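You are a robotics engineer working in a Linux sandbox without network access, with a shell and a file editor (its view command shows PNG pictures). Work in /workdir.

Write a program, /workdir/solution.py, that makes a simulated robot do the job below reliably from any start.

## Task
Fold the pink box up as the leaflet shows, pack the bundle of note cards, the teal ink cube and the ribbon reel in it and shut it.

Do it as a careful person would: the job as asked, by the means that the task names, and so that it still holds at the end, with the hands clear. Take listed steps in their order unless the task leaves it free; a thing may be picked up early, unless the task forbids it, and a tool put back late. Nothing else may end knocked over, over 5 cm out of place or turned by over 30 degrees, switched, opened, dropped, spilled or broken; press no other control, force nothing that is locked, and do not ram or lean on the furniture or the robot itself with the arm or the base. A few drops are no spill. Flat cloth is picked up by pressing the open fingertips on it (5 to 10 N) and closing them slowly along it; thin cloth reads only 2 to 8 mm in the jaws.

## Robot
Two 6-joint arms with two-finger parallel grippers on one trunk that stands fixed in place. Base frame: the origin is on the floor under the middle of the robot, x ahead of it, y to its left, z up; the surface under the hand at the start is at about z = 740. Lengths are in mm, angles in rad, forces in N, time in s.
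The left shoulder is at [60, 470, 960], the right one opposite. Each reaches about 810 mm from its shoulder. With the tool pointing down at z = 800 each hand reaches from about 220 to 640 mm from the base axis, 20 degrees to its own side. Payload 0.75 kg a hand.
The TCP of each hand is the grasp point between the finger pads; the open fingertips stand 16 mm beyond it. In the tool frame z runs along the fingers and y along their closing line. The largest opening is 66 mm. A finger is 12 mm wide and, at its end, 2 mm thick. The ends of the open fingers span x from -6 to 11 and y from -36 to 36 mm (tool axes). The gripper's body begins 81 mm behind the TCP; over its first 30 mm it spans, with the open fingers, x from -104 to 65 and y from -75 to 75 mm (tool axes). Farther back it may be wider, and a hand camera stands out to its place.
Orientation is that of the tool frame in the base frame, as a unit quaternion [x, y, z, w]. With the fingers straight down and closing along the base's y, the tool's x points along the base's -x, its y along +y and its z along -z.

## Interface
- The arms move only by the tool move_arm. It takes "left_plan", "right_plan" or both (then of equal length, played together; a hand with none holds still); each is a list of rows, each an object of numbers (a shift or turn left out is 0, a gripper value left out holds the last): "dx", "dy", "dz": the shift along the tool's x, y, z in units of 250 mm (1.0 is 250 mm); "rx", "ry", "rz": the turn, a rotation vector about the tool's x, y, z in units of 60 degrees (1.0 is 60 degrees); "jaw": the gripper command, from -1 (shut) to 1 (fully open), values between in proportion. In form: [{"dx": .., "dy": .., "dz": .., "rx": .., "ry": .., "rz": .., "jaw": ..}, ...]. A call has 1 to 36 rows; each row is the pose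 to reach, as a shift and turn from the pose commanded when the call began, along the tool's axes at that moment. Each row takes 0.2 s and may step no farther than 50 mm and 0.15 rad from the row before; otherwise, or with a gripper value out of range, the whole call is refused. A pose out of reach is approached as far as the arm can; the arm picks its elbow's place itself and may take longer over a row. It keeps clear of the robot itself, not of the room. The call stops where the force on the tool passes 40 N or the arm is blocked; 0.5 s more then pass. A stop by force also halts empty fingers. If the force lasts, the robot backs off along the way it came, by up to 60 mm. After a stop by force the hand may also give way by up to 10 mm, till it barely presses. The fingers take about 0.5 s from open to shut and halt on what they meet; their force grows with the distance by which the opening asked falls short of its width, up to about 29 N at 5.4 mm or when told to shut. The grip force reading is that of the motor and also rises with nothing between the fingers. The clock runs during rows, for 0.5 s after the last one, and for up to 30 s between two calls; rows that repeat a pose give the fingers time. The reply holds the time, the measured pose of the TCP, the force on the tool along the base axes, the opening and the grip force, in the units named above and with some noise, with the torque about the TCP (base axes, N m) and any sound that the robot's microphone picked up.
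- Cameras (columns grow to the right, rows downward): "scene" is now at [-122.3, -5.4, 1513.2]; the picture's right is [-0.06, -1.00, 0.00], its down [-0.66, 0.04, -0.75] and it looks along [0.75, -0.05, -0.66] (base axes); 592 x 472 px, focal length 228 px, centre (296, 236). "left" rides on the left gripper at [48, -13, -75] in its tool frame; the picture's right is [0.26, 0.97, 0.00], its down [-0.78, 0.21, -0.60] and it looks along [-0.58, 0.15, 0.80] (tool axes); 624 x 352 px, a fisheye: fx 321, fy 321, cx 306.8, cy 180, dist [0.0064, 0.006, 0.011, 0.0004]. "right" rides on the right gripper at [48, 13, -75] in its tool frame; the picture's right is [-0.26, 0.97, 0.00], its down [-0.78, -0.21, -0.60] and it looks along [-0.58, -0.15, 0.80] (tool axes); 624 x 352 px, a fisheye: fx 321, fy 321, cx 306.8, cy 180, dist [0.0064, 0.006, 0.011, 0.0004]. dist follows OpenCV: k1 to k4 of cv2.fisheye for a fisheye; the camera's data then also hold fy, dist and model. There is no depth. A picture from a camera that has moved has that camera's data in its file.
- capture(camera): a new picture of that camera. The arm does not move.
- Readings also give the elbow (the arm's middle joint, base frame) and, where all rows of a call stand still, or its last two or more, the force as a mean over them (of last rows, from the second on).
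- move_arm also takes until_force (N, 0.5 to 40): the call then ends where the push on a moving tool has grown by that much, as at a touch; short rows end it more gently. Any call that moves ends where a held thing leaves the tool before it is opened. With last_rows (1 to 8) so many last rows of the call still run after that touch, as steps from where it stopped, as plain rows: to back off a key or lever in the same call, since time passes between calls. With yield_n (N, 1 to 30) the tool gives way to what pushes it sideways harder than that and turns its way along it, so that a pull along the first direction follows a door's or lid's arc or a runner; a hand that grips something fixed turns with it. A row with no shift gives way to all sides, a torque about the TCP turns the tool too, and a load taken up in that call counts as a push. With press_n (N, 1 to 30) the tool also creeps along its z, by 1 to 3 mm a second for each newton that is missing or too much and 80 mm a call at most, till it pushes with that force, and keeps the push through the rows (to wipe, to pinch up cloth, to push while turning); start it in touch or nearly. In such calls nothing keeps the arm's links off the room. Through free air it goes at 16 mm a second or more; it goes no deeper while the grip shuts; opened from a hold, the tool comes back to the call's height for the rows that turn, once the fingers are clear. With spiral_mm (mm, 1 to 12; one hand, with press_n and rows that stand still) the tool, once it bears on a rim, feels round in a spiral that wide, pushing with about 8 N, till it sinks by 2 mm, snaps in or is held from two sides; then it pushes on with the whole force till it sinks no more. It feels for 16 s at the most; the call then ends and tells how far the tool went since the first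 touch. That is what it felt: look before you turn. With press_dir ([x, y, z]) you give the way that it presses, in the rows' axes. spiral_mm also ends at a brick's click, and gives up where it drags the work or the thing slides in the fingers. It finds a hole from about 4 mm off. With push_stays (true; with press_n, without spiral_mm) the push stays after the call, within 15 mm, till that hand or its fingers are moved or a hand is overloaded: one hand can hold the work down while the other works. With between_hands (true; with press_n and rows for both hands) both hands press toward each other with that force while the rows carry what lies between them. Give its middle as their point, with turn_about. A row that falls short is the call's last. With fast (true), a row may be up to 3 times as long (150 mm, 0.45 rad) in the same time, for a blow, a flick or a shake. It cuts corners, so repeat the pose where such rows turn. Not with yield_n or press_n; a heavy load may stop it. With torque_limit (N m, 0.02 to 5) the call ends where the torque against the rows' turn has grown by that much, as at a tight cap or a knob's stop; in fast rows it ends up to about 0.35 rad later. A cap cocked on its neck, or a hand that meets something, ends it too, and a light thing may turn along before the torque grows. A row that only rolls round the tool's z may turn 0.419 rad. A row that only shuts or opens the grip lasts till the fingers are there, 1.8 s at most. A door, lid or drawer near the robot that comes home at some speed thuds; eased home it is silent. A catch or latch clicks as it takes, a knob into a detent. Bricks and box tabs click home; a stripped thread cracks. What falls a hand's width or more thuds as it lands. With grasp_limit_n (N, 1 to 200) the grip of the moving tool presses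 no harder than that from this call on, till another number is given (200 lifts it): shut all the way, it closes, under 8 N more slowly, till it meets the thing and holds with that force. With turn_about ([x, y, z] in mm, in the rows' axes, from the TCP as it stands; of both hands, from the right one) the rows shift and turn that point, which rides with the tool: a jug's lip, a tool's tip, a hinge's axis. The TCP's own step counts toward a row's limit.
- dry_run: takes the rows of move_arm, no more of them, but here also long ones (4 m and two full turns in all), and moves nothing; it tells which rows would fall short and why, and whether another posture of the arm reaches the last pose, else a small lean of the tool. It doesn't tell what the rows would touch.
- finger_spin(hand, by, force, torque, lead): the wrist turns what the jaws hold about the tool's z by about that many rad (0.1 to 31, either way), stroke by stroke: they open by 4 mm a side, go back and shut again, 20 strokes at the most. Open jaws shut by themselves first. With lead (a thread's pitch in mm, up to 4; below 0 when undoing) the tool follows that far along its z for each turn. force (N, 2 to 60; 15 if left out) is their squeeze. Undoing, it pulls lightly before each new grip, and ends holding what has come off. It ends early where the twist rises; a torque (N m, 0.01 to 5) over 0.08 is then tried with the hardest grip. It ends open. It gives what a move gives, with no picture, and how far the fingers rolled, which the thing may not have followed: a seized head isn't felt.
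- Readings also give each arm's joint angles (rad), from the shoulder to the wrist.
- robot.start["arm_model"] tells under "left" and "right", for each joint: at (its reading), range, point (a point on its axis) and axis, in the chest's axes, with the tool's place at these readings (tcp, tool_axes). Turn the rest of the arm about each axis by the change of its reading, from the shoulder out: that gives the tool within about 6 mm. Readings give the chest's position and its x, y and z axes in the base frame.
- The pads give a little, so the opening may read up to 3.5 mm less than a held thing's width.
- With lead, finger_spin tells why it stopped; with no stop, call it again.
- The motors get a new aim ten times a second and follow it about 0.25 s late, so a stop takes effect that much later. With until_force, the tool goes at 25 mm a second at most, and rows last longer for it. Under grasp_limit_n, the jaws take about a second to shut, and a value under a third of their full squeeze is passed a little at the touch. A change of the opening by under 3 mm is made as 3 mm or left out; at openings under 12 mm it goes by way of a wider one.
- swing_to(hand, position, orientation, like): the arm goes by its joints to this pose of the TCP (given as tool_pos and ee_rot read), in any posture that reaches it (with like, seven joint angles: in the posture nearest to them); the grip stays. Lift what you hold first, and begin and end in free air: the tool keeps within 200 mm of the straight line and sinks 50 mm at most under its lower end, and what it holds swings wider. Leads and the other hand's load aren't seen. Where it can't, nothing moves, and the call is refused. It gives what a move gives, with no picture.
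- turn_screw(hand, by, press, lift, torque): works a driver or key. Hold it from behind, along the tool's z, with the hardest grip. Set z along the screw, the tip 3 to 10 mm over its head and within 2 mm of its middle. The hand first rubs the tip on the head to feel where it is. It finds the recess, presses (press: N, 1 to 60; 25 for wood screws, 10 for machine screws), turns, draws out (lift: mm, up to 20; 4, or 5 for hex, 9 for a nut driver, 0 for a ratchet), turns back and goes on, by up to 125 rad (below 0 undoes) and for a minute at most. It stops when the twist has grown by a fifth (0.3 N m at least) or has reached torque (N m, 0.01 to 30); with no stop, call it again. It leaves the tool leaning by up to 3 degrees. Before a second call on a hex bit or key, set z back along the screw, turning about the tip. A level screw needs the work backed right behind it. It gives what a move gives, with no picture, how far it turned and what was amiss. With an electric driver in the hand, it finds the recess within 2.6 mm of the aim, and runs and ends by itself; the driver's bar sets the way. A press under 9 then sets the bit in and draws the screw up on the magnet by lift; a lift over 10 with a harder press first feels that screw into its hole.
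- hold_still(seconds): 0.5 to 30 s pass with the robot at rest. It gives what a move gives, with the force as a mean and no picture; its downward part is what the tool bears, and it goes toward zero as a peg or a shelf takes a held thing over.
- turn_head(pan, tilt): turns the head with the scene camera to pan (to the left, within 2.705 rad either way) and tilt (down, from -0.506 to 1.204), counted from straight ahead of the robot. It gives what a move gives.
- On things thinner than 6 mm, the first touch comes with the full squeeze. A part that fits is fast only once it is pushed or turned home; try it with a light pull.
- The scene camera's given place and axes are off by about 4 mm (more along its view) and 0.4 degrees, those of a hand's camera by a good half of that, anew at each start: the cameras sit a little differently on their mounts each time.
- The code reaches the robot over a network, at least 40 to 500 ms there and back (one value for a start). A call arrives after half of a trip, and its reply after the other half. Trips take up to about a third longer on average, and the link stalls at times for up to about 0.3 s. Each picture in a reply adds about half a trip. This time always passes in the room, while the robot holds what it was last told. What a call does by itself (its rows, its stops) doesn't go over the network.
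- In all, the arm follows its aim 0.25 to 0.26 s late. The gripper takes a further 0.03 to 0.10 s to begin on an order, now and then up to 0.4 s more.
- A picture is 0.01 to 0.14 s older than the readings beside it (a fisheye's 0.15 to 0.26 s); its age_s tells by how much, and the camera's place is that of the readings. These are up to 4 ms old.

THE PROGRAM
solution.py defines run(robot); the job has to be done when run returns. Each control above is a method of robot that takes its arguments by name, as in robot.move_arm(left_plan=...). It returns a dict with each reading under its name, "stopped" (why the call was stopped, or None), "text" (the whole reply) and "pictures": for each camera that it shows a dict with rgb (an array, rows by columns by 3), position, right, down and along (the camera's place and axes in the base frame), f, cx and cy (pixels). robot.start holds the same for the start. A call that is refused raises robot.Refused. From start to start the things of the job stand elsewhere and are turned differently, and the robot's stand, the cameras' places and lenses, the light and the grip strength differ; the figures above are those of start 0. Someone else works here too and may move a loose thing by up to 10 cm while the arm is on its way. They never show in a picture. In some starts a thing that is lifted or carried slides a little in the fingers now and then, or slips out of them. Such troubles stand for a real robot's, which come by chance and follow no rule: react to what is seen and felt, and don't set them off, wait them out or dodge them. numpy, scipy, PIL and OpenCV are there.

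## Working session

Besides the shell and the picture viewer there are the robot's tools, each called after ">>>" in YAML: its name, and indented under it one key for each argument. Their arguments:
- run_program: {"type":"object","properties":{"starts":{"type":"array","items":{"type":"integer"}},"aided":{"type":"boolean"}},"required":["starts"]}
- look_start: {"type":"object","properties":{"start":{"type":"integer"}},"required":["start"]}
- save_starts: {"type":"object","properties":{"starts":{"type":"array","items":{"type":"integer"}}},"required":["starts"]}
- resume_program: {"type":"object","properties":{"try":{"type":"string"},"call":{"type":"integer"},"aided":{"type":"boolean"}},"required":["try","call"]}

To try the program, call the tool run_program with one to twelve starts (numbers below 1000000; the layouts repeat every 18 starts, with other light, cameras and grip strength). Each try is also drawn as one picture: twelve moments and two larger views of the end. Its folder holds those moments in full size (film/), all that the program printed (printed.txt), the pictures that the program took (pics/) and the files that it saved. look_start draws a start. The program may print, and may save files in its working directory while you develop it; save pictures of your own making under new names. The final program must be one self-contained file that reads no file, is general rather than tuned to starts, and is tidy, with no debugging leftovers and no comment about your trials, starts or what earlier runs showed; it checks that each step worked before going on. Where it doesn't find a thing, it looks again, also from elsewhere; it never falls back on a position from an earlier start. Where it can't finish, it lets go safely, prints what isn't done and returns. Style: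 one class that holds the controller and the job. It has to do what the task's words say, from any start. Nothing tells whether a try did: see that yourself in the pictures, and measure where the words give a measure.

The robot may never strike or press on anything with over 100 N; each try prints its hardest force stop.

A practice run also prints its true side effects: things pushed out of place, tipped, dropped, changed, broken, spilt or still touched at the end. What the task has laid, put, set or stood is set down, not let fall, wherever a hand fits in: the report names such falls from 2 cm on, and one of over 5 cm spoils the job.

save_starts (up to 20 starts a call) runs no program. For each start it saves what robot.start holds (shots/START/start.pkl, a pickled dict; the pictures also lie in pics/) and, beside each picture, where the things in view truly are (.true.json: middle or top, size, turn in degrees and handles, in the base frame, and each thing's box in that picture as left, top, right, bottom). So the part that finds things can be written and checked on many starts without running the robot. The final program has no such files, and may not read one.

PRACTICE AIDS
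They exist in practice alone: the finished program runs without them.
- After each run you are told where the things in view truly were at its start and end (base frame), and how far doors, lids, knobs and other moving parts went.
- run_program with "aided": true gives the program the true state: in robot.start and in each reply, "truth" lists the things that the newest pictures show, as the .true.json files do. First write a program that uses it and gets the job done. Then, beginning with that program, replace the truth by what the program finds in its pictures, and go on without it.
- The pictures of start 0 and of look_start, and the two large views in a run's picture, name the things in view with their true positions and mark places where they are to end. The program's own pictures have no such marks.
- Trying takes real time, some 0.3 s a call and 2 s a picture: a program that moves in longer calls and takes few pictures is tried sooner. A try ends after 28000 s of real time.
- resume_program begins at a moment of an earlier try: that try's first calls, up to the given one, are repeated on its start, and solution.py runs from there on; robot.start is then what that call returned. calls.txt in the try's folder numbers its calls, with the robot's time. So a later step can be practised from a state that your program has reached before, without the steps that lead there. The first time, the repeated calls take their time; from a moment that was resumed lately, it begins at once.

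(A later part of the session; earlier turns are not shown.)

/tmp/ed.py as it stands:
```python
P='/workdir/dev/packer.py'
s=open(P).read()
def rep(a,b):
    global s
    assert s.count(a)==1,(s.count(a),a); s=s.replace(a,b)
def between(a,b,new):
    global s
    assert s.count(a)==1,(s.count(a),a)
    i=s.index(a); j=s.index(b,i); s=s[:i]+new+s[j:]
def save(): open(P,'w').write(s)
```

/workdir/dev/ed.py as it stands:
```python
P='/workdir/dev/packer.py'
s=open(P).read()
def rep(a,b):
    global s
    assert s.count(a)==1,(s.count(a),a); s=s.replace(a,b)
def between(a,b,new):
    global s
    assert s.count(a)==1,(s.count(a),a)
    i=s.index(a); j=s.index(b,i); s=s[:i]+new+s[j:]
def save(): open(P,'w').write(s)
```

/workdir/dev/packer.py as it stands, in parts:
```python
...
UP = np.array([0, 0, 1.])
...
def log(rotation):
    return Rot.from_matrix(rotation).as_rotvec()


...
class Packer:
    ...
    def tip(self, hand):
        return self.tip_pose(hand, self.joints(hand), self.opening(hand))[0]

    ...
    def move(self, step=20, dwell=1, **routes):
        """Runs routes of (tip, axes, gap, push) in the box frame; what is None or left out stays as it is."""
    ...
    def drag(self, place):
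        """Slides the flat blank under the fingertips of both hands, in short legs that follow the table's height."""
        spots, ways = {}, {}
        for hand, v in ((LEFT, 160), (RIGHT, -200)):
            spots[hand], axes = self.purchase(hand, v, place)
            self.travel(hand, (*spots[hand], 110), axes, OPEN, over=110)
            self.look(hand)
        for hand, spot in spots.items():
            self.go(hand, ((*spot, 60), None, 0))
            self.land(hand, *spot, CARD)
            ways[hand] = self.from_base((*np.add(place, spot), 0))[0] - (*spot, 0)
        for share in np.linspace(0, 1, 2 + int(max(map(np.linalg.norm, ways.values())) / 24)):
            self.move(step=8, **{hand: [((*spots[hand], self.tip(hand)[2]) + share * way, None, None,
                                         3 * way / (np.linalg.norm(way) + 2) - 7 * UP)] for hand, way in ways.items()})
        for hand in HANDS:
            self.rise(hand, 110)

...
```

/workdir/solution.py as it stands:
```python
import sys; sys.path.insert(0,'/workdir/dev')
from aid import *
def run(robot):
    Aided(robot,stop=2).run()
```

>>> run_program:
  starts: [123,120,114,118,121,126]
  aided: true

```text
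start 123: the program ran to its end; ended at 168 s after 86 calls; force stops 0; side effects: none; picture: runs/086_start123/film.png
truly, at the start (base frame, mm): pink box middle [379.0, -216.0, 741.0], turned 151.0 degrees; bundle of note cards middle [515.0, 97.0, 757.0], turned -95.0 degrees; pink box inside top [379.0, -217.0, 743.0], turned 151.0 degrees; teal ink cube middle [424.0, 105.0, 757.0], turned -95.0 degrees; ribbon reel middle [348.0, 111.0, 757.0], turned -95.0 degrees; pink box front wall middle [432.0, -121.0, 741.0], turned to -0.0 degrees (shut 90.0, open 0.0); pink box right side middle [276.0, -159.0, 741.0], turned to 0.0 degrees (shut 90.0, open 0.0); pink box back wall middle [327.0, -311.0, 741.0], turned to -0.0 degrees (shut 90.0, open 0.0); pink box wall top middle [446.0, -95.0, 741.0], turned to -0.0 degrees (shut 90.0, open 0.0); pink box right front ear middle [328.0, -65.0, 741.0], turned to -0.0 degrees (shut 90.0, open 0.0); pink box left side middle [483.0, -273.0, 741.0], turned to -0.0 degrees (shut 90.0, open 0.0); pink box inner wall middle [460.0, -69.0, 741.0], turned to -0.0 degrees (shut 90.0, open 0.0); pink box right back ear middle [224.0, -253.0, 741.0], turned to 0.0 degrees (shut 90.0, open 0.0); pink box left front ear middle [535.0, -179.0, 741.0], turned to -0.0 degrees (shut 90.0, open 0.0); pink box left back ear middle [431.0, -367.0, 741.0], turned to 0.0 degrees (shut 90.0, open 0.0); order board middle [438.0, 104.0, 744.0], turned -95.0 degrees
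truly, at the end (base frame, mm): pink box middle [408.0, -187.0, 742.0], turned 178.0 degrees; bundle of note cards middle [515.0, 97.0, 757.0], turned -95.0 degrees; pink box inside top [408.0, -189.0, 743.0], turned 178.0 degrees; teal ink cube middle [424.0, 105.0, 757.0], turned -95.0 degrees; ribbon reel middle [348.0, 111.0, 757.0], turned -95.0 degrees; folded yellow t-shirt middle [381.0, 311.0, 792.0], turned -90.0 degrees; folded yellow t-shirt middle [387.0, 305.0, 771.0], turned -89.0 degrees; pink box lid flap middle [394.0, -496.0, 742.0], turned to 0.1 degrees (shut 90.0, open 0.0); pink box lid middle [399.0, -398.0, 741.0], turned to 0.0 degrees (shut 90.0, open 0.0); folded yellow t-shirt middle [390.0, 310.0, 750.0], turned -91.0 degrees; pink box right lid wing middle [291.0, -397.0, 742.0], turned to 0.2 degrees (shut 90.0, open 0.0); pink box left lid wing middle [506.0, -406.0, 742.0], turned to 0.2 degrees (shut 90.0, open 0.0); pink box back wall middle [403.0, -295.0, 742.0], turned to -0.0 degrees (shut 90.0, open 0.0); pink box right back ear middle [285.0, -289.0, 742.0], turned to 0.0 degrees (shut 90.0, open 0.0); pink box left back ear middle [521.0, -299.0, 742.0], turned to 0.0 degrees (shut 90.0, open 0.0); pink box leaflet middle [722.0, -488.0, 873.0], turned -85.0 degrees
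truly, parts that move: pink box front wall turns from 90 (shut) to 0 (open) degrees: -0 at the start, -0 to -0 on the way, 0 at the end; pink box right side turns from 90 (shut) to 0 (open) degrees: 0 at the start, 0 to 0 on the way, 0 at the end; pink box back wall turns from 90 (shut) to 0 (open) degrees: -0 at the start, -0 to -0 on the way, -0 at the end; pink box wall top turns from 90 (shut) to 0 (open) degrees: -0 at the start, -0.1 to -0 on the way, -0.1 at the end; pink box right front ear turns from 90 (shut) to 0 (open) degrees: -0 at the start, -0 to -0 on the way, 0 at the end; pink box left side turns from 90 (shut) to 0 (open) degrees: -0 at the start, -0 to -0 on the way, 0 at the end; pink box inner wall turns from 90 (shut) to 0 (open) degrees: -0 at the start, -0 to 0.2 on the way, 0.1 at the end; pink box right back ear turns from 90 (shut) to 0 (open) degrees: 0 at the start, 0 to 0 on the way, 0 at the end
Not done: fold up a side, turn in an ear, lift the front wall, roll in the inner wall, lift the back wall, fold in a wing, fold in the flap, pack the bundle of note cards, pack the teal ink cube, pack the ribbon reel, shut the lid

start 120: the program ran to its end; ended at 223 s after 90 calls; force stops 0; side effects: none; picture: runs/086_start120/film.png
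truly, at the start (base frame, mm): pink box middle [354.0, 5.0, 741.0], turned -156.0 degrees; bundle of note cards middle [515.0, 237.0, 757.0], turned -111.0 degrees; pink box inside top [355.0, 3.0, 743.0], turned -156.0 degrees; teal ink cube middle [429.0, 269.0, 757.0], turned -111.0 degrees; ribbon reel middle [358.0, 296.0, 757.0], turned -111.0 degrees; order board middle [442.0, 264.0, 744.0], turned -111.0 degrees; folded yellow t-shirt middle [381.0, 511.0, 792.0], turned -90.0 degrees; folded yellow t-shirt middle [387.0, 505.0, 771.0], turned -89.0 degrees; pink box right side middle [246.0, -42.0, 741.0], turned to -0.0 degrees (shut 90.0, open 0.0); pink box right front ear middle [203.0, 56.0, 741.0], turned to -0.0 degrees (shut 90.0, open 0.0); pink box front wall middle [311.0, 104.0, 741.0], turned to -0.0 degrees (shut 90.0, open 0.0); folded yellow t-shirt middle [390.0, 509.0, 750.0], turned -91.0 degrees; pink box right back ear middle [289.0, -141.0, 741.0], turned to 0.0 degrees (shut 90.0, open 0.0); pink box back wall middle [398.0, -94.0, 741.0], turned to -0.0 degrees (shut 90.0, open 0.0); pink box wall top middle [299.0, 131.0, 741.0], turned to -0.0 degrees (shut 90.0, open 0.0); pink box inner wall middle [287.0, 158.0, 741.0], turned to -0.0 degrees (shut 90.0, open 0.0)
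truly, at the end (base frame, mm): pink box middle [414.0, -187.0, 742.0], turned -179.0 degrees; bundle of note cards middle [515.0, 237.0, 757.0], turned -111.0 degrees; pink box inside top [414.0, -189.0, 743.0], turned -179.0 degrees; teal ink cube middle [429.0, 269.0, 757.0], turned -111.0 degrees; ribbon reel middle [358.0, 296.0, 757.0], turned -111.0 degrees; folded yellow t-shirt middle [381.0, 511.0, 792.0], turned -90.0 degrees; pink box lid flap middle [421.0, -497.0, 742.0], turned to 0.1 degrees (shut 90.0, open 0.0); folded yellow t-shirt middle [387.0, 505.0, 771.0], turned -89.0 degrees; pink box right lid wing middle [312.0, -404.0, 742.0], turned to 0.1 degrees (shut 90.0, open 0.0); pink box lid middle [419.0, -399.0, 741.0], turned to 0.0 degrees (shut 90.0, open 0.0); folded yellow t-shirt middle [390.0, 509.0, 750.0], turned -91.0 degrees; teal letter peg middle [407.0, -667.0, 762.0], turned -90.0 degrees; pink box left lid wing middle [526.0, -400.0, 742.0], turned to 0.1 degrees (shut 90.0, open 0.0); order board middle [442.0, 264.0, 744.0], turned -111.0 degrees; purple letter peg middle [473.0, -667.0, 762.0], turned -90.0 degrees; pink box back wall middle [417.0, -296.0, 741.0], turned to 0.0 degrees (shut 90.0, open 0.0)
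truly, parts that move: pink box right side turns from 90 (shut) to 0 (open) degrees: -0 at the start, -0 to -0 on the way, 0 at the end; pink box right front ear turns from 90 (shut) to 0 (open) degrees: -0 at the start, -0 to -0 on the way, 0 at the end; pink box front wall turns from 90 (shut) to 0 (open) degrees: -0 at the start, -0 to -0 on the way, -0 at the end; pink box right back ear turns from 90 (shut) to 0 (open) degrees: 0 at the start, 0 to 0 on the way, 0 at the end; pink box back wall turns from 90 (shut) to 0 (open) degrees: -0 at the start, -0 to -0 on the way, 0 at the end; pink box wall top turns from 90 (shut) to 0 (open) degrees: -0 at the start, -0.1 to -0 on the way, -0.1 at the end; pink box inner wall turns from 90 (shut) to 0 (open) degrees: -0 at the start, -0 to 0.2 on the way, 0.1 at the end; pink box lid flap turns from 90 (shut) to 0 (open) degrees: 0 at the start, 0 to 0.1 on the way, 0.1 at the end
Not done: fold up a side, turn in an ear, lift the front wall, roll in the inner wall, lift the back wall, fold in a wing, fold in the flap, pack the bundle of note cards, pack the teal ink cube, pack the ribbon reel, shut the lid

start 114: the program ran to its end; ended at 236 s after 108 calls; force stops 1, the hardest at 40 N; side effects: none; picture: runs/086_start114/film.png
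truly, at the start (base frame, mm): pink box middle [357.0, -197.0, 741.0], turned -149.0 degrees; bundle of note cards middle [551.0, 75.0, 757.0], turned -119.0 degrees; pink box inside top [357.0, -199.0, 743.0], turned -149.0 degrees; teal ink cube middle [471.0, 120.0, 757.0], turned -119.0 degrees; ribbon reel middle [404.0, 157.0, 757.0], turned -119.0 degrees; pink box back wall middle [413.0, -290.0, 741.0], turned to -0.0 degrees (shut 90.0, open 0.0); pink box right side middle [255.0, -258.0, 741.0], turned to -0.0 degrees (shut 90.0, open 0.0); pink box front wall middle [301.0, -105.0, 741.0], turned to -0.0 degrees (shut 90.0, open 0.0); pink box right back ear middle [311.0, -350.0, 741.0], turned to 0.0 degrees (shut 90.0, open 0.0); pink box left side middle [458.0, -136.0, 741.0], turned to 0.0 degrees (shut 90.0, open 0.0); pink box wall top middle [285.0, -79.0, 741.0], turned to -0.0 degrees (shut 90.0, open 0.0); pink box left back ear middle [513.0, -228.0, 741.0], turned to 0.0 degrees (shut 90.0, open 0.0); pink box right front ear middle [200.0, -166.0, 741.0], turned to -0.0 degrees (shut 90.0, open 0.0); pink box left front ear middle [402.0, -44.0, 741.0], turned to -0.0 degrees (shut 90.0, open 0.0); pink box inner wall middle [270.0, -54.0, 741.0], turned to -0.0 degrees (shut 90.0, open 0.0); pink box lid middle [466.0, -378.0, 741.0], turned to 0.0 degrees (shut 90.0, open 0.0)
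truly, at the end (base frame, mm): pink box middle [410.0, -189.0, 742.0], turned -178.0 degrees; bundle of note cards middle [551.0, 75.0, 757.0], turned -119.0 degrees; pink box inside top [410.0, -191.0, 743.0], turned -178.0 degrees; teal ink cube middle [471.0, 120.0, 757.0], turned -119.0 degrees; ribbon reel middle [404.0, 157.0, 757.0], turned -119.0 degrees; folded yellow t-shirt middle [381.0, 411.0, 792.0], turned -90.0 degrees; folded yellow t-shirt middle [387.0, 405.0, 771.0], turned -89.0 degrees; folded yellow t-shirt middle [390.0, 410.0, 750.0], turned -91.0 degrees; pink box lid flap middle [420.0, -499.0, 742.0], turned to 0.1 degrees (shut 90.0, open 0.0); pink box right lid wing middle [309.0, -407.0, 742.0], turned to 0.1 degrees (shut 90.0, open 0.0); pink box lid middle [417.0, -400.0, 741.0], turned to 0.0 degrees (shut 90.0, open 0.0); pink box left lid wing middle [524.0, -400.0, 742.0], turned to 0.1 degrees (shut 90.0, open 0.0); pink box back wall middle [413.0, -297.0, 742.0], turned to -0.0 degrees (shut 90.0, open 0.0); pink box right back ear middle [295.0, -301.0, 742.0], turned to 0.0 degrees (shut 90.0, open 0.0); pink box left back ear middle [531.0, -293.0, 742.0], turned to 0.0 degrees (shut 90.0, open 0.0); teal letter peg middle [407.0, -767.0, 762.0], turned -90.0 degrees
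truly, parts that move: pink box back wall turns from 90 (shut) to 0 (open) degrees: -0 at the start, -0 to -0 on the way, -0 at the end; pink box right side turns from 90 (shut) to 0 (open) degrees: -0 at the start, -0 to -0 on the way, 0 at the end; pink box front wall turns from 90 (shut) to 0 (open) degrees: -0 at the start, -0 to -0 on the way, 0 at the end; pink box right back ear turns from 90 (shut) to 0 (open) degrees: 0 at the start, 0 to 0 on the way, 0 at the end; pink box left side turns from 90 (shut) to 0 (open) degrees: 0 at the start, 0 to 0 on the way, 0 at the end; pink box wall top turns from 90 (shut) to 0 (open) degrees: -0 at the start, -0.2 to -0 on the way, -0.1 at the end; pink box left back ear turns from 90 (shut) to 0 (open) degrees: 0 at the start, 0 to 0 on the way, 0 at the end; pink box right front ear turns from 90 (shut) to 0 (open) degrees: -0 at the start, -0 to -0 on the way, 0 at the end
measure the arms: stopped in row 4 (left hand): the force on the tool passed its limit at 40 N (the readings are from after the stop); the commanded pose is now the measured one
Not done: fold up a side, turn in an ear, lift the front wall, roll in the inner wall, lift the back wall, fold in a wing, fold in the flap, pack the bundle of note cards, pack the teal ink cube, pack the ribbon reel, shut the lid

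start 118: the program ran to its end; ended at 198 s after 83 calls; force stops 0; side effects: none; picture: runs/086_start118/film.png
truly, at the start (base frame, mm): pink box middle [367.0, -301.0, 741.0], turned 176.0 degrees; bundle of note cards middle [473.0, 83.0, 757.0], turned -86.0 degrees; pink box inside top [367.0, -302.0, 743.0], turned 176.0 degrees; teal ink cube middle [381.0, 77.0, 757.0], turned -86.0 degrees; ribbon reel middle [305.0, 71.0, 757.0], turned -86.0 degrees; order board middle [395.0, 78.0, 744.0], turned -86.0 degrees; pink box inner wall middle [378.0, -133.0, 741.0], turned to -0.0 degrees (shut 90.0, open 0.0); pink box wall top middle [376.0, -163.0, 741.0], turned to -0.0 degrees (shut 90.0, open 0.0); folded yellow t-shirt middle [381.0, 311.0, 792.0], turned -90.0 degrees; pink box front wall middle [374.0, -193.0, 741.0], turned to -0.0 degrees (shut 90.0, open 0.0); folded yellow t-shirt middle [387.0, 305.0, 771.0], turned -89.0 degrees; pink box right front ear middle [256.0, -186.0, 741.0], turned to -0.0 degrees (shut 90.0, open 0.0); pink box right side middle [249.0, -293.0, 741.0], turned to 0.0 degrees (shut 90.0, open 0.0); folded yellow t-shirt middle [390.0, 309.0, 750.0], turned -91.0 degrees; pink box back wall middle [360.0, -409.0, 741.0], turned to -0.0 degrees (shut 90.0, open 0.0); pink box left side middle [485.0, -308.0, 741.0], turned to 0.0 degrees (shut 90.0, open 0.0)
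truly, at the end (base frame, mm): pink box middle [410.0, -200.0, 742.0], turned 179.0 degrees; bundle of note cards middle [473.0, 83.0, 757.0], turned -86.0 degrees; pink box inside top [410.0, -201.0, 743.0], turned 179.0 degrees; teal ink cube middle [381.0, 77.0, 757.0], turned -86.0 degrees; ribbon reel middle [305.0, 71.0, 757.0], turned -86.0 degrees; folded yellow t-shirt middle [381.0, 311.0, 792.0], turned -90.0 degrees; folded yellow t-shirt middle [387.0, 305.0, 771.0], turned -89.0 degrees; pink box lid flap middle [407.0, -509.0, 742.0], turned to 0.2 degrees (shut 90.0, open 0.0); folded yellow t-shirt middle [390.0, 309.0, 750.0], turned -91.0 degrees; pink box lid middle [408.0, -411.0, 741.0], turned to 0.0 degrees (shut 90.0, open 0.0); pink box right lid wing middle [300.0, -413.0, 742.0], turned to 0.2 degrees (shut 90.0, open 0.0); pink box left lid wing middle [515.0, -415.0, 742.0], turned to 0.2 degrees (shut 90.0, open 0.0); pink box back wall middle [409.0, -308.0, 742.0], turned to -0.0 degrees (shut 90.0, open 0.0); pink box right back ear middle [291.0, -306.0, 742.0], turned to 0.0 degrees (shut 90.0, open 0.0); pink box left back ear middle [527.0, -309.0, 742.0], turned to 0.0 degrees (shut 90.0, open 0.0); pink box right side middle [292.0, -198.0, 742.0], turned to 0.0 degrees (shut 90.0, open 0.0)
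truly, parts that move: pink box inner wall turns from 90 (shut) to 0 (open) degrees: -0 at the start, -0 to 0.1 on the way, 0.1 at the end; pink box wall top turns from 90 (shut) to 0 (open) degrees: -0 at the start, -0.1 to -0 on the way, -0.1 at the end; pink box front wall turns from 90 (shut) to 0 (open) degrees: -0 at the start, -0 to -0 on the way, 0 at the end; pink box right front ear turns from 90 (shut) to 0 (open) degrees: -0 at the start, -0 to 0.1 on the way, 0.1 at the end; pink box right side turns from 90 (shut) to 0 (open) degrees: 0 at the start, 0 to 0 on the way, 0 at the end; pink box back wall turns from 90 (shut) to 0 (open) degrees: -0 at the start, -0 to -0 on the way, -0 at the end; pink box left side turns from 90 (shut) to 0 (open) degrees: 0 at the start, 0 to 0 on the way, 0 at the end; pink box left front ear turns from 90 (shut) to 0 (open) degrees: -0 at the start, -0 to 0.1 on the way, 0.1 at the end
Not done: fold up a side, turn in an ear, lift the front wall, roll in the inner wall, lift the back wall, fold in a wing, fold in the flap, pack the bundle of note cards, pack the teal ink cube, pack the ribbon reel, shut the lid

start 121: the program ran to its end; ended at 127 s after 65 calls; force stops 0; side effects: none; picture: runs/086_start121/film.png
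truly, at the start (base frame, mm): pink box middle [381.0, -105.0, 741.0], turned 169.0 degrees; bundle of note cards middle [337.0, 164.0, 757.0], turned 108.0 degrees; pink box inside top [381.0, -107.0, 743.0], turned 169.0 degrees; teal ink cube middle [425.0, 192.0, 757.0], turned 108.0 degrees; ribbon reel middle [498.0, 214.0, 757.0], turned 108.0 degrees; pink box right side middle [266.0, -83.0, 741.0], turned to 0.0 degrees (shut 90.0, open 0.0); pink box back wall middle [361.0, -212.0, 741.0], turned to -0.0 degrees (shut 90.0, open 0.0); pink box front wall middle [402.0, 1.0, 741.0], turned to -0.0 degrees (shut 90.0, open 0.0); pink box right back ear middle [245.0, -188.0, 741.0], turned to 0.0 degrees (shut 90.0, open 0.0); pink box right front ear middle [286.0, 23.0, 741.0], turned to -0.0 degrees (shut 90.0, open 0.0); pink box wall top middle [408.0, 30.0, 741.0], turned to -0.0 degrees (shut 90.0, open 0.0); pink box left side middle [497.0, -128.0, 741.0], turned to 0.0 degrees (shut 90.0, open 0.0); order board middle [412.0, 187.0, 744.0], turned 108.0 degrees; pink box inner wall middle [414.0, 59.0, 741.0], turned to -0.0 degrees (shut 90.0, open 0.0); pink box left back ear middle [476.0, -234.0, 741.0], turned to 0.0 degrees (shut 90.0, open 0.0); pink box left front ear middle [518.0, -23.0, 741.0], turned to -0.0 degrees (shut 90.0, open 0.0)
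truly, at the end (base frame, mm): pink box middle [413.0, -176.0, 742.0], turned 179.0 degrees; bundle of note cards middle [337.0, 164.0, 757.0], turned 108.0 degrees; pink box inside top [413.0, -178.0, 743.0], turned 179.0 degrees; teal ink cube middle [425.0, 192.0, 757.0], turned 108.0 degrees; ribbon reel middle [498.0, 214.0, 757.0], turned 108.0 degrees; folded yellow t-shirt middle [381.0, 411.0, 792.0], turned -90.0 degrees; folded yellow t-shirt middle [387.0, 405.0, 771.0], turned -89.0 degrees; folded yellow t-shirt middle [390.0, 410.0, 750.0], turned -91.0 degrees; pink box lid flap middle [408.0, -486.0, 742.0], turned to 0.1 degrees (shut 90.0, open 0.0); pink box lid middle [410.0, -387.0, 741.0], turned to 0.0 degrees (shut 90.0, open 0.0); pink box right lid wing middle [302.0, -389.0, 742.0], turned to 0.1 degrees (shut 90.0, open 0.0); pink box left lid wing middle [517.0, -393.0, 742.0], turned to 0.1 degrees (shut 90.0, open 0.0); pink box back wall middle [411.0, -284.0, 742.0], turned to -0.0 degrees (shut 90.0, open 0.0); pink box right back ear middle [293.0, -282.0, 742.0], turned to 0.0 degrees (shut 90.0, open 0.0); order board middle [412.0, 187.0, 744.0], turned 108.0 degrees; pink box left back ear middle [529.0, -286.0, 742.0], turned to 0.0 degrees (shut 90.0, open 0.0)
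truly, parts that move: pink box right side turns from 90 (shut) to 0 (open) degrees: 0 at the start, 0 to 0 on the way, 0 at the end; pink box back wall turns from 90 (shut) to 0 (open) degrees: -0 at the start, -0 to -0 on the way, -0 at the end; pink box front wall turns from 90 (shut) to 0 (open) degrees: -0 at the start, -0 to -0 on the way, 0 at the end; pink box right back ear turns from 90 (shut) to 0 (open) degrees: 0 at the start, 0 to 0 on the way, 0 at the end; pink box right front ear turns from 90 (shut) to 0 (open) degrees: -0 at the start, -0 to -0 on the way, 0 at the end; pink box wall top turns from 90 (shut) to 0 (open) degrees: -0 at the start, -0.2 to -0 on the way, -0.1 at the end; pink box left side turns from 90 (shut) to 0 (open) degrees: 0 at the start, 0 to 0.1 on the way, 0.1 at the end; pink box inner wall turns from 90 (shut) to 0 (open) degrees: -0 at the start, -0 to 0.2 on the way, 0.1 at the end
Not done: fold up a side, turn in an ear, lift the front wall, roll in the inner wall, lift the back wall, fold in a wing, fold in the flap, pack the bundle of note cards, pack the teal ink cube, pack the ribbon reel, shut the lid

start 126: the program ran to its end; ended at 132 s after 67 calls; force stops 0; side effects: none; picture: runs/086_start126/film.png
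truly, at the start (base frame, mm): pink box middle [361.0, -77.0, 741.0], turned 179.0 degrees; bundle of note cards middle [596.0, 139.0, 757.0], turned -103.0 degrees; pink box inside top [361.0, -78.0, 743.0], turned 179.0 degrees; teal ink cube middle [506.0, 159.0, 757.0], turned -103.0 degrees; ribbon reel middle [432.0, 176.0, 757.0], turned -103.0 degrees; pink box back wall middle [360.0, -185.0, 741.0], turned to -0.0 degrees (shut 90.0, open 0.0); pink box right side middle [243.0, -75.0, 741.0], turned to -0.0 degrees (shut 90.0, open 0.0); pink box right back ear middle [242.0, -183.0, 741.0], turned to 0.0 degrees (shut 90.0, open 0.0); pink box front wall middle [363.0, 32.0, 741.0], turned to -0.0 degrees (shut 90.0, open 0.0); pink box left side middle [479.0, -78.0, 741.0], turned to -0.0 degrees (shut 90.0, open 0.0); pink box right front ear middle [245.0, 32.0, 741.0], turned to -0.0 degrees (shut 90.0, open 0.0); pink box left back ear middle [478.0, -186.0, 741.0], turned to 0.0 degrees (shut 90.0, open 0.0); pink box wall top middle [363.0, 61.0, 741.0], turned to -0.0 degrees (shut 90.0, open 0.0); pink box lid middle [359.0, -288.0, 741.0], turned to 0.0 degrees (shut 90.0, open 0.0); folded yellow t-shirt middle [431.0, 411.0, 792.0], turned -90.0 degrees; pink box right lid wing middle [251.0, -290.0, 741.0], turned to 0.0 degrees (shut 90.0, open 0.0)
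truly, at the end (base frame, mm): pink box middle [404.0, -184.0, 742.0], turned 179.0 degrees; bundle of note cards middle [596.0, 139.0, 757.0], turned -103.0 degrees; pink box inside top [403.0, -185.0, 743.0], turned 179.0 degrees; teal ink cube middle [506.0, 159.0, 757.0], turned -103.0 degrees; ribbon reel middle [432.0, 176.0, 757.0], turned -103.0 degrees; folded yellow t-shirt middle [431.0, 411.0, 792.0], turned -90.0 degrees; pink box lid flap middle [398.0, -493.0, 742.0], turned to 0.1 degrees (shut 90.0, open 0.0); folded yellow t-shirt middle [437.0, 405.0, 771.0], turned -89.0 degrees; pink box lid middle [400.0, -395.0, 741.0], turned to 0.0 degrees (shut 90.0, open 0.0); pink box right lid wing middle [293.0, -397.0, 742.0], turned to 0.2 degrees (shut 90.0, open 0.0); folded yellow t-shirt middle [440.0, 409.0, 750.0], turned -91.0 degrees; pink box left lid wing middle [507.0, -400.0, 742.0], turned to 0.1 degrees (shut 90.0, open 0.0); pink box back wall middle [402.0, -292.0, 741.0], turned to -0.0 degrees (shut 90.0, open 0.0); pink box right back ear middle [284.0, -289.0, 742.0], turned to 0.0 degrees (shut 90.0, open 0.0); pink box left back ear middle [520.0, -293.0, 742.0], turned to 0.0 degrees (shut 90.0, open 0.0); teal letter peg middle [457.0, -767.0, 762.0], turned -90.0 degrees
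truly, parts that move: pink box back wall turns from 90 (shut) to 0 (open) degrees: -0 at the start, -0 to -0 on the way, -0 at the end; pink box right side turns from 90 (shut) to 0 (open) degrees: -0 at the start, -0 to -0 on the way, 0 at the end; pink box right back ear turns from 90 (shut) to 0 (open) degrees: 0 at the start, 0 to 0 on the way, 0 at the end; pink box front wall turns from 90 (shut) to 0 (open) degrees: -0 at the start, -0 to -0 on the way, 0 at the end; pink box left side turns from 90 (shut) to 0 (open) degrees: -0 at the start, -0 to -0 on the way, 0 at the end; pink box right front ear turns from 90 (shut) to 0 (open) degrees: -0 at the start, -0 to -0 on the way, 0 at the end; pink box left back ear turns from 90 (shut) to 0 (open) degrees: 0 at the start, 0 to 0 on the way, 0 at the end; pink box wall top turns from 90 (shut) to 0 (open) degrees: -0 at the start, -0.2 to -0 on the way, -0.1 at the end
Not done: fold up a side, turn in an ear, lift the front wall, roll in the inner wall, lift the back wall, fold in a wing, fold in the flap, pack the bundle of note cards, pack the teal ink cube, pack the ribbon reel, shut the lid
```

```bash
cd /workdir; grep -B17 -A1 TROUBLE runs/086_start114/log.txt | cut -c1-150 | sed 's/calibrate>settle>//'; echo; python3 - <<'E'
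import glob,re,numpy as np
for d in sorted(glob.glob('runs/086_start*')):
    o=[]
    for l in open(d+'/log.txt'):
        F=re.findall(r'F (-?\d+) (-?\d+) (-?\d+)',l)
        if len(F)==2: o.append('/'.join(f'{np.linalg.norm(np.array(f,float)):.0f}' for f in F))
        elif 'SURVEY' in l: o.append('|')
    print(d[-3:],' '.join(o))
E
```

```text
11 drag:766 | l 55 159 64 e -0 -1 4 F 0 -6 0 g0.0 | 357 -197 31 
12 drag>land>feel:486 | l 55 161 16 e -0 1 3 F -0 3 0 g0.0 | 357 -197 31 
13 drag>land>feel:489 | l 55 159 8 e 0 -1 4 F 1 14 14 g0.0 | 358 -200 31 
13 LAND 2.2
14 drag:766 | r 2 -201 62 e 2 -1 2 F 2 -0 -1 g0.0 | 359 -201 31 
15 drag>land>feel:486 | r 2 -199 15 e 2 1 2 F -1 1 -2 g0.0 | 359 -201 31 
16 drag>land>feel:489 | r -1 -200 3 e -1 -0 1 F -2 -1 15 g0.0 | 359 -201 31 
16 LAND -0.5
17 drag:770 | l 56 160 6 e 1 -0 0 F -2 -7 -4 g0.0 | r -1 -200 3 e -1 0 0 F 2 -0 0 g0.0 | 359 -201 31 
18 drag:770 | l 71 151 6 e -2 2 -0 F -2 18 12 g0.0 | r -8 -200 4 e -1 -1 0 F 13 -5 -1 g0.0 | 362 -202 29 
19 drag:770 | l 88 141 6 e -3 2 0 F -4 18 12 g0.0 | r -14 -199 4 e -0 -1 0 F 13 -5 1 g0.0 | 366 -202 26 
20 drag:770 | l 109 130 6 e -1 1 -0 F -4 20 11 g0.0 | r -21 -198 3 e -0 -1 -0 F 13 -5 0 g0.0 | 371 -201 23 
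21 drag:770 | l 127 120 6 e -1 2 0 F -5 17 10 g0.0 | r -29 -196 3 e -1 0 0 F 13 -3 -1 g0.0 | 376 -200 20 
22 drag:770 | l 146 111 3 e -0 3 -3 F -6 19 8 g0.0 | r -35 -194 4 e -0 1 0 F 13 -3 -1 g0.0 | 381 -199 16 
23 drag:770 | l 157 100 3 e -8 3 0 F -8 23 13 g0.0 | r -42 -193 3 e 0 1 -0 F 13 -3 -0 g0.0 | 377 -200 16 
24 !! stopped in row 4 (left hand): the force on the tool passed its limit at 40 N (the readings are from after the stop); the commanded pose is now t
24 drag:770 | l 167 92 3 e 0 0 0 F 0 -3 1 g0.0 | r -47 -191 3 e 0 0 0 F -5 2 2 g0.0 | 374 -201 15 
24 TROUBLE stopped in row 4 (left hand): the force on the tool passed its limit at 40 N (the readings are from after the stop); the commanded pose is 
25 let_go>rise:458 | l 165 88 121 e -1 -4 11 F -1 4 -2 g0.0 | 374 -201 16 

114 | 8/2 22/14 22/14 23/14 20/13 21/13 28/13 3/6 | 7/6 21/12 21/13 21/13 21/12 | 8/5 25/12 20/12 |
118 | 21/4 18/17 19/16 17/15 15/15 15/13 | 12/7 19/17 |
120 | 6/16 18/14 17/14 18/13 17/13 19/13 18/14 20/13 21/8 22/11 19/11 | 8/9 20/12 22/12 |
121 | 10/13 18/15 16/15 20/16 20/16 20/16 |
123 | 25/9 26/9 25/13 23/23 23/23 24/17 20/19 | 21/4 7/14 22/17 |
126 | 14/12 17/11 19/9 19/7 22/9 20/16 22/14 |
```

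```bash
cd /workdir; python3 - <<'E'
import glob,re,numpy as np
for d in sorted(glob.glob('runs/086_start*')):
    o=[]
    for l in open(d+'/log.txt'):
        F=re.findall(r' e (-?\d+) (-?\d+) (-?\d+)',l)
        if len(F)==2: o.append('/'.join(f'{np.linalg.norm(np.array(f,float)*(1,1,3)):.0f}' for f in F))
        elif 'SURVEY' in l: o.append('|')
    print(d[-3:],' '.join(o))
E
cat > /tmp/e.py <<'E'
from ed import *
rep("""            self.move(step=8, **{hand: [((*spots[hand], self.tip(hand)[2]) + share * way, None, None,
                                         3 * way / (np.linalg.norm(way) + 2) - 7 * UP)] for hand, way in ways.items()})
""","""            ends = {hand: (*spots[hand], self.tip(hand)[2]) + share * way for hand, way in ways.items()}
            self.move(step=8, **{hand: [(ends[hand], None, None, 3 * way / (np.linalg.norm(way) + 2) - 7 * UP)]
                                 for hand, way in ways.items()})
            # A fingertip that drops or lags has slid off the blank.
            if share and any(np.linalg.norm((self.tip(hand) - ends[hand]) * (1, 1, 3)) > 7 for hand in HANDS):
                break
""")
save()
E
cd dev; PYTHONPATH=. python3 /tmp/e.py; cd ..; awk 'length>120{print FNR": "length}' dev/packer.py; grep -v '#D$' dev/packer.py > solution.py; python3 -c "import solution"; diff dev/old/solution_084.py solution.py
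```

```text
114 | 1/1 3/1 4/1 1/1 2/1 9/1 9/1 0/0 | 1/1 5/1 4/2 4/2 4/3 | 1/3 5/1 5/1 |
118 | 2/4 1/1 1/1 2/1 2/0 3/1 | 2/1 1/1 |
120 | 0/1 1/3 1/3 1/3 1/3 1/2 2/2 1/2 1/3 1/1 0/1 | 1/3 1/1 1/2 |
121 | 1/0 3/2 3/3 2/2 2/3 1/3 |
123 | 1/4 1/3 1/4 0/4 1/4 2/5 3/6 | 1/2 3/2 1/2 |
126 | 3/2 4/2 4/1 3/0 2/2 2/3 2/2 |
566c566,567
<             plumb = dict(position=eye['position'], axes=tool(0, 0, -90), f=z / step, cx=half + v / step, cy=half + u / step)
---
>             plumb = dict(position=eye['position'], axes=tool(0, 0, -90), f=z / step,
>                          cx=half + v / step, cy=half + u / step)
756,757c757,758
<         """Slides the flat blank under the fingertips of both hands."""
<         spots, routes = {}, {}
---
>         """Slides the flat blank under the fingertips of both hands, in short legs that follow the table's height."""
>         spots, ways = {}, {}
764,769c765,773
<             height = self.land(hand, *spot, CARD)
<             end = self.from_base((*np.add(place, spot), height))[0]
<             way = end - (*spot, height)
<             routes[hand] = [(None, None, None, -7 * UP),
<                             (end, None, None, 3 * way / (np.linalg.norm(way) + 2) - 7 * UP)]
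<         self.move(**routes, step=8)
---
>             self.land(hand, *spot, CARD)
>             ways[hand] = self.from_base((*np.add(place, spot), 0))[0] - (*spot, 0)
>         for share in np.linspace(0, 1, 2 + int(max(map(np.linalg.norm, ways.values())) / 24)):
>             ends = {hand: (*spots[hand], self.tip(hand)[2]) + share * way for hand, way in ways.items()}
>             self.move(step=8, **{hand: [(ends[hand], None, None, 3 * way / (np.linalg.norm(way) + 2) - 7 * UP)]
>                                  for hand, way in ways.items()})
>             # A fingertip that drops or lags has slid off the blank.
>             if share and any(np.linalg.norm((self.tip(hand) - ends[hand]) * (1, 1, 3)) > 7 for hand in HANDS):
>                 break
1198c1202
<             except Trouble as trouble:
---
>             except (Trouble, self.robot.Refused) as trouble:
```

>>> run_program:
  starts: [138,139,140,141,142,143,150,151,152,153,154,155]

```text
start 138: the program ran to its end; ended at 1239 s after 562 calls; force stops 0; side effects: none; picture: runs/087_start138/film.png
truly, at the start (base frame, mm): pink box middle [354.0, 5.0, 741.0], turned -156.0 degrees; bundle of note cards middle [514.0, 237.0, 757.0], turned -111.0 degrees; pink box inside top [355.0, 3.0, 743.0], turned -156.0 degrees; teal ink cube middle [428.0, 270.0, 757.0], turned -111.0 degrees; ribbon reel middle [357.0, 297.0, 757.0], turned -111.0 degrees; order board middle [442.0, 265.0, 744.0], turned -111.0 degrees; pink box right side middle [246.0, -42.0, 741.0], turned to -0.0 degrees (shut 90.0, open 0.0); pink box left front ear middle [419.0, 151.0, 741.0], turned to -0.0 degrees (shut 90.0, open 0.0); pink box inner wall middle [287.0, 158.0, 741.0], turned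 to -0.0 degrees (shut 90.0, open 0.0); pink box right front ear middle [203.0, 56.0, 741.0], turned to -0.0 degrees (shut 90.0, open 0.0); folded yellow t-shirt middle [381.0, 511.0, 792.0], turned -90.0 degrees; pink box front wall middle [311.0, 104.0, 741.0], turned to -0.0 degrees (shut 90.0, open 0.0); pink box right back ear middle [289.0, -141.0, 741.0], turned to 0.0 degrees (shut 90.0, open 0.0); pink box wall top middle [299.0, 132.0, 741.0], turned to -0.0 degrees (shut 90.0, open 0.0); pink box back wall middle [398.0, -94.0, 741.0], turned to -0.0 degrees (shut 90.0, open 0.0); folded yellow t-shirt middle [387.0, 505.0, 771.0], turned -89.0 degrees
truly, at the end (base frame, mm): pink box middle [345.0, -85.0, 741.0], turned -179.0 degrees; bundle of note cards middle [377.0, -75.0, 751.0], turned 180.0 degrees; folded yellow t-shirt middle [381.0, 511.0, 792.0], turned -90.0 degrees; folded yellow t-shirt middle [387.0, 505.0, 771.0], turned -89.0 degrees; folded yellow t-shirt middle [390.0, 510.0, 750.0], turned -91.0 degrees; teal letter peg middle [407.0, -667.0, 762.0], turned -90.0 degrees; order board middle [443.0, 264.0, 744.0], turned -111.0 degrees; purple letter peg middle [473.0, -667.0, 762.0], turned -90.0 degrees; brown letter peg middle [407.0, -707.0, 762.0], turned -90.0 degrees; yellow letter peg middle [473.0, -707.0, 762.0], turned -90.0 degrees; red letter peg middle [407.0, -747.0, 762.0], turned -90.0 degrees; grey letter peg middle [473.0, -747.0, 762.0], turned -90.0 degrees; letter rack middle [440.0, -747.0, 749.0], turned -90.0 degrees; pink box back wall middle [346.0, -167.0, 768.0], turned to 87.7 degrees (shut 90.0, open 0.0); pink letter peg middle [407.0, -787.0, 762.0], turned -90.0 degrees; orange letter peg middle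 [473.0, -787.0, 762.0], turned -90.0 degrees
truly, parts that move: pink box right side turns from 90 (shut) to 0 (open) degrees: -0 at the start, -0 to 145.6 on the way, 89.6 at the end; pink box left front ear turns from 90 (shut) to 0 (open) degrees: -0 at the start, -19.1 to 144.4 on the way, 89.6 at the end; pink box inner wall turns from 90 (shut) to 0 (open) degrees: -0 at the start, -1.5 to 109.9 on the way, 99.6 at the end; pink box right front ear turns from 90 (shut) to 0 (open) degrees: -0 at the start, -26 to 146.5 on the way, 89.6 at the end; pink box front wall turns from 90 (shut) to 0 (open) degrees: -0 at the start, -3.5 to 90.8 on the way, 89.6 at the end; pink box right back ear turns from 90 (shut) to 0 (open) degrees: 0 at the start, -26 to 145.2 on the way, 89.8 at the end; pink box wall top turns from 90 (shut) to 0 (open) degrees: -0 at the start, -0.3 to 97.2 on the way, 79.5 at the end; pink box back wall turns from 90 (shut) to 0 (open) degrees: -0 at the start, -1.4 to 90.5 on the way, 87.7 at the end
pack the bundle of note cards: stopped in row 7 (left hand): the held thing left the tool; the commanded pose is now the measured one
pack the bundle of note cards: stopped in row 6 (left hand): the held thing left the tool; the commanded pose is now the measured one
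The box is folded, packed and shut.

start 139: the program ran to its end; ended at 1322 s after 533 calls; force stops 0; side effects: none; picture: runs/087_start139/film.png
truly, at the start (base frame, mm): pink box middle [381.0, -105.0, 741.0], turned 169.0 degrees; bundle of note cards middle [337.0, 164.0, 757.0], turned 107.0 degrees; pink box inside top [381.0, -107.0, 743.0], turned 169.0 degrees; teal ink cube middle [425.0, 191.0, 757.0], turned 107.0 degrees; ribbon reel middle [498.0, 214.0, 757.0], turned 107.0 degrees; pink box left side middle [497.0, -128.0, 741.0], turned to 0.0 degrees (shut 90.0, open 0.0); pink box back wall middle [360.0, -212.0, 741.0], turned to -0.0 degrees (shut 90.0, open 0.0); pink box front wall middle [402.0, 1.0, 741.0], turned to -0.0 degrees (shut 90.0, open 0.0); pink box left back ear middle [476.0, -234.0, 741.0], turned to 0.0 degrees (shut 90.0, open 0.0); pink box right side middle [265.0, -83.0, 741.0], turned to 0.0 degrees (shut 90.0, open 0.0); pink box left front ear middle [518.0, -23.0, 741.0], turned to -0.0 degrees (shut 90.0, open 0.0); pink box wall top middle [408.0, 30.0, 741.0], turned to -0.0 degrees (shut 90.0, open 0.0); pink box right back ear middle [245.0, -188.0, 741.0], turned to 0.0 degrees (shut 90.0, open 0.0); pink box inner wall middle [414.0, 59.0, 741.0], turned to -0.0 degrees (shut 90.0, open 0.0); pink box right front ear middle [286.0, 23.0, 741.0], turned to -0.0 degrees (shut 90.0, open 0.0); pink box lid middle [341.0, -313.0, 741.0], turned to 0.0 degrees (shut 90.0, open 0.0)
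truly, at the end (base frame, mm): pink box middle [350.0, -87.0, 741.0], turned -179.0 degrees; bundle of note cards middle [381.0, -75.0, 751.0], turned 3.0 degrees; teal ink cube middle [315.0, -57.0, 751.0], turned 1.0 degrees; folded yellow t-shirt middle [381.0, 411.0, 792.0], turned -90.0 degrees; folded yellow t-shirt middle [387.0, 405.0, 771.0], turned -89.0 degrees; folded yellow t-shirt middle [390.0, 409.0, 750.0], turned -91.0 degrees; order board middle [412.0, 187.0, 744.0], turned 108.0 degrees; pink box leaflet middle [685.0, -377.0, 873.0], turned -109.0 degrees; teal letter peg middle [407.0, -767.0, 762.0], turned -90.0 degrees; purple letter peg middle [473.0, -767.0, 762.0], turned -90.0 degrees; brown letter peg middle [407.0, -807.0, 762.0], turned -90.0 degrees; yellow letter peg middle [473.0, -807.0, 762.0], turned -90.0 degrees; pink box lid middle [350.0, -94.0, 792.0], turned to 94.2 degrees (shut 90.0, open 0.0); red letter peg middle [407.0, -847.0, 762.0], turned -90.0 degrees; pink box left side middle [441.0, -86.0, 768.0], turned to 89.6 degrees (shut 90.0, open 0.0); pink box right lid wing middle [262.0, -93.0, 771.0], turned to 88.9 degrees (shut 90.0, open 0.0)
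truly, parts that move: pink box left side turns from 90 (shut) to 0 (open) degrees: 0 at the start, 0 to 142.7 on the way, 89.6 at the end; pink box back wall turns from 90 (shut) to 0 (open) degrees: -0 at the start, -0.8 to 90.5 on the way, 87.7 at the end; pink box front wall turns from 90 (shut) to 0 (open) degrees: -0 at the start, -3.4 to 90.8 on the way, 89.6 at the end; pink box left back ear turns from 90 (shut) to 0 (open) degrees: 0 at the start, -17.7 to 146.9 on the way, 89.6 at the end; pink box right side turns from 90 (shut) to 0 (open) degrees: 0 at the start, 0 to 147.2 on the way, 89.8 at the end; pink box left front ear turns from 90 (shut) to 0 (open) degrees: -0 at the start, -17.7 to 142.6 on the way, 89.6 at the end; pink box wall top turns from 90 (shut) to 0 (open) degrees: -0 at the start, -0.3 to 97.7 on the way, 80.8 at the end; pink box right back ear turns from 90 (shut) to 0 (open) degrees: 0 at the start, -29 to 148.6 on the way, 89.5 at the end
The box is folded, packed and shut.

start 140: the program ran to its end; ended at 1242 s after 542 calls; force stops 0; side effects: none; picture: runs/087_start140/film.png
truly, at the start (base frame, mm): pink box middle [453.0, -196.0, 741.0], turned -169.0 degrees; bundle of note cards middle [479.0, 143.0, 757.0], turned -88.0 degrees; pink box inside top [453.0, -198.0, 743.0], turned -169.0 degrees; teal ink cube middle [387.0, 140.0, 757.0], turned -88.0 degrees; ribbon reel middle [311.0, 137.0, 757.0], turned -88.0 degrees; order board middle [401.0, 140.0, 744.0], turned -88.0 degrees; pink box inner wall middle [420.0, -32.0, 741.0], turned to -0.0 degrees (shut 90.0, open 0.0); pink box right side middle [337.0, -220.0, 741.0], turned to 0.0 degrees (shut 90.0, open 0.0);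 pink box wall top middle [425.0, -61.0, 741.0], turned to -0.0 degrees (shut 90.0, open 0.0); pink box right front ear middle [316.0, -114.0, 741.0], turned to -0.0 degrees (shut 90.0, open 0.0); folded yellow t-shirt middle [381.0, 361.0, 792.0], turned -90.0 degrees; pink box right back ear middle [358.0, -325.0, 741.0], turned to 0.0 degrees (shut 90.0, open 0.0); pink box front wall middle [431.0, -90.0, 741.0], turned to -0.0 degrees (shut 90.0, open 0.0); folded yellow t-shirt middle [387.0, 355.0, 771.0], turned -89.0 degrees; pink box back wall middle [474.0, -303.0, 741.0], turned to -0.0 degrees (shut 90.0, open 0.0); folded yellow t-shirt middle [390.0, 359.0, 750.0], turned -91.0 degrees
truly, at the end (base frame, mm): pink box middle [350.0, -78.0, 741.0], turned 180.0 degrees; bundle of note cards middle [382.0, -62.0, 751.0], turned 179.0 degrees; teal ink cube middle [314.0, -44.0, 751.0], turned 177.0 degrees; folded yellow t-shirt middle [381.0, 361.0, 792.0], turned -90.0 degrees; folded yellow t-shirt middle [387.0, 355.0, 771.0], turned -89.0 degrees; folded yellow t-shirt middle [390.0, 359.0, 750.0], turned -91.0 degrees; order board middle [401.0, 140.0, 744.0], turned -88.0 degrees; pink box leaflet middle [741.0, -436.0, 873.0], turned -93.0 degrees; teal letter peg middle [407.0, -817.0, 762.0], turned -90.0 degrees; purple letter peg middle [473.0, -817.0, 762.0], turned -90.0 degrees; brown letter peg middle [407.0, -857.0, 762.0], turned -90.0 degrees; pink box wall top middle [350.0, 1.0, 795.0], turned to 80.5 degrees (shut 90.0, open 0.0); pink box lid middle [350.0, -85.0, 792.0], turned to 94.1 degrees (shut 90.0, open 0.0); yellow letter peg middle [473.0, -857.0, 762.0], turned -90.0 degrees; pink box right front ear middle [288.0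, 1.0, 768.0], turned to 89.6 degrees (shut 90.0, open 0.0); pink box front wall middle [351.0, 4.0, 768.0], turned to 89.5 degrees (shut 90.0, open 0.0)
truly, parts that move: pink box inner wall turns from 90 (shut) to 0 (open) degrees: -0 at the start, -1 to 109 on the way, 98.6 at the end; pink box right side turns from 90 (shut) to 0 (open) degrees: 0 at the start, 0 to 146.7 on the way, 89.6 at the end; pink box wall top turns from 90 (shut) to 0 (open) degrees: -0 at the start, -1 to 97.2 on the way, 80.5 at the end; pink box right front ear turns from 90 (shut) to 0 (open) degrees: -0 at the start, -27.9 to 146.5 on the way, 89.6 at the end; pink box right back ear turns from 90 (shut) to 0 (open) degrees: 0 at the start, -27.9 to 146.6 on the way, 89.6 at the end; pink box front wall turns from 90 (shut) to 0 (open) degrees: -0 at the start, -2.9 to 90.6 on the way, 89.5 at the end; pink box back wall turns from 90 (shut) to 0 (open) degrees: -0 at the start, -0.4 to 90.5 on the way, 87.7 at the end; pink box right lid wing turns from 90 (shut) to 0 (open) degrees: 0 at the start, -0.2 to 150.8 on the way, 88.7 at the end
The box is folded, packed and shut.

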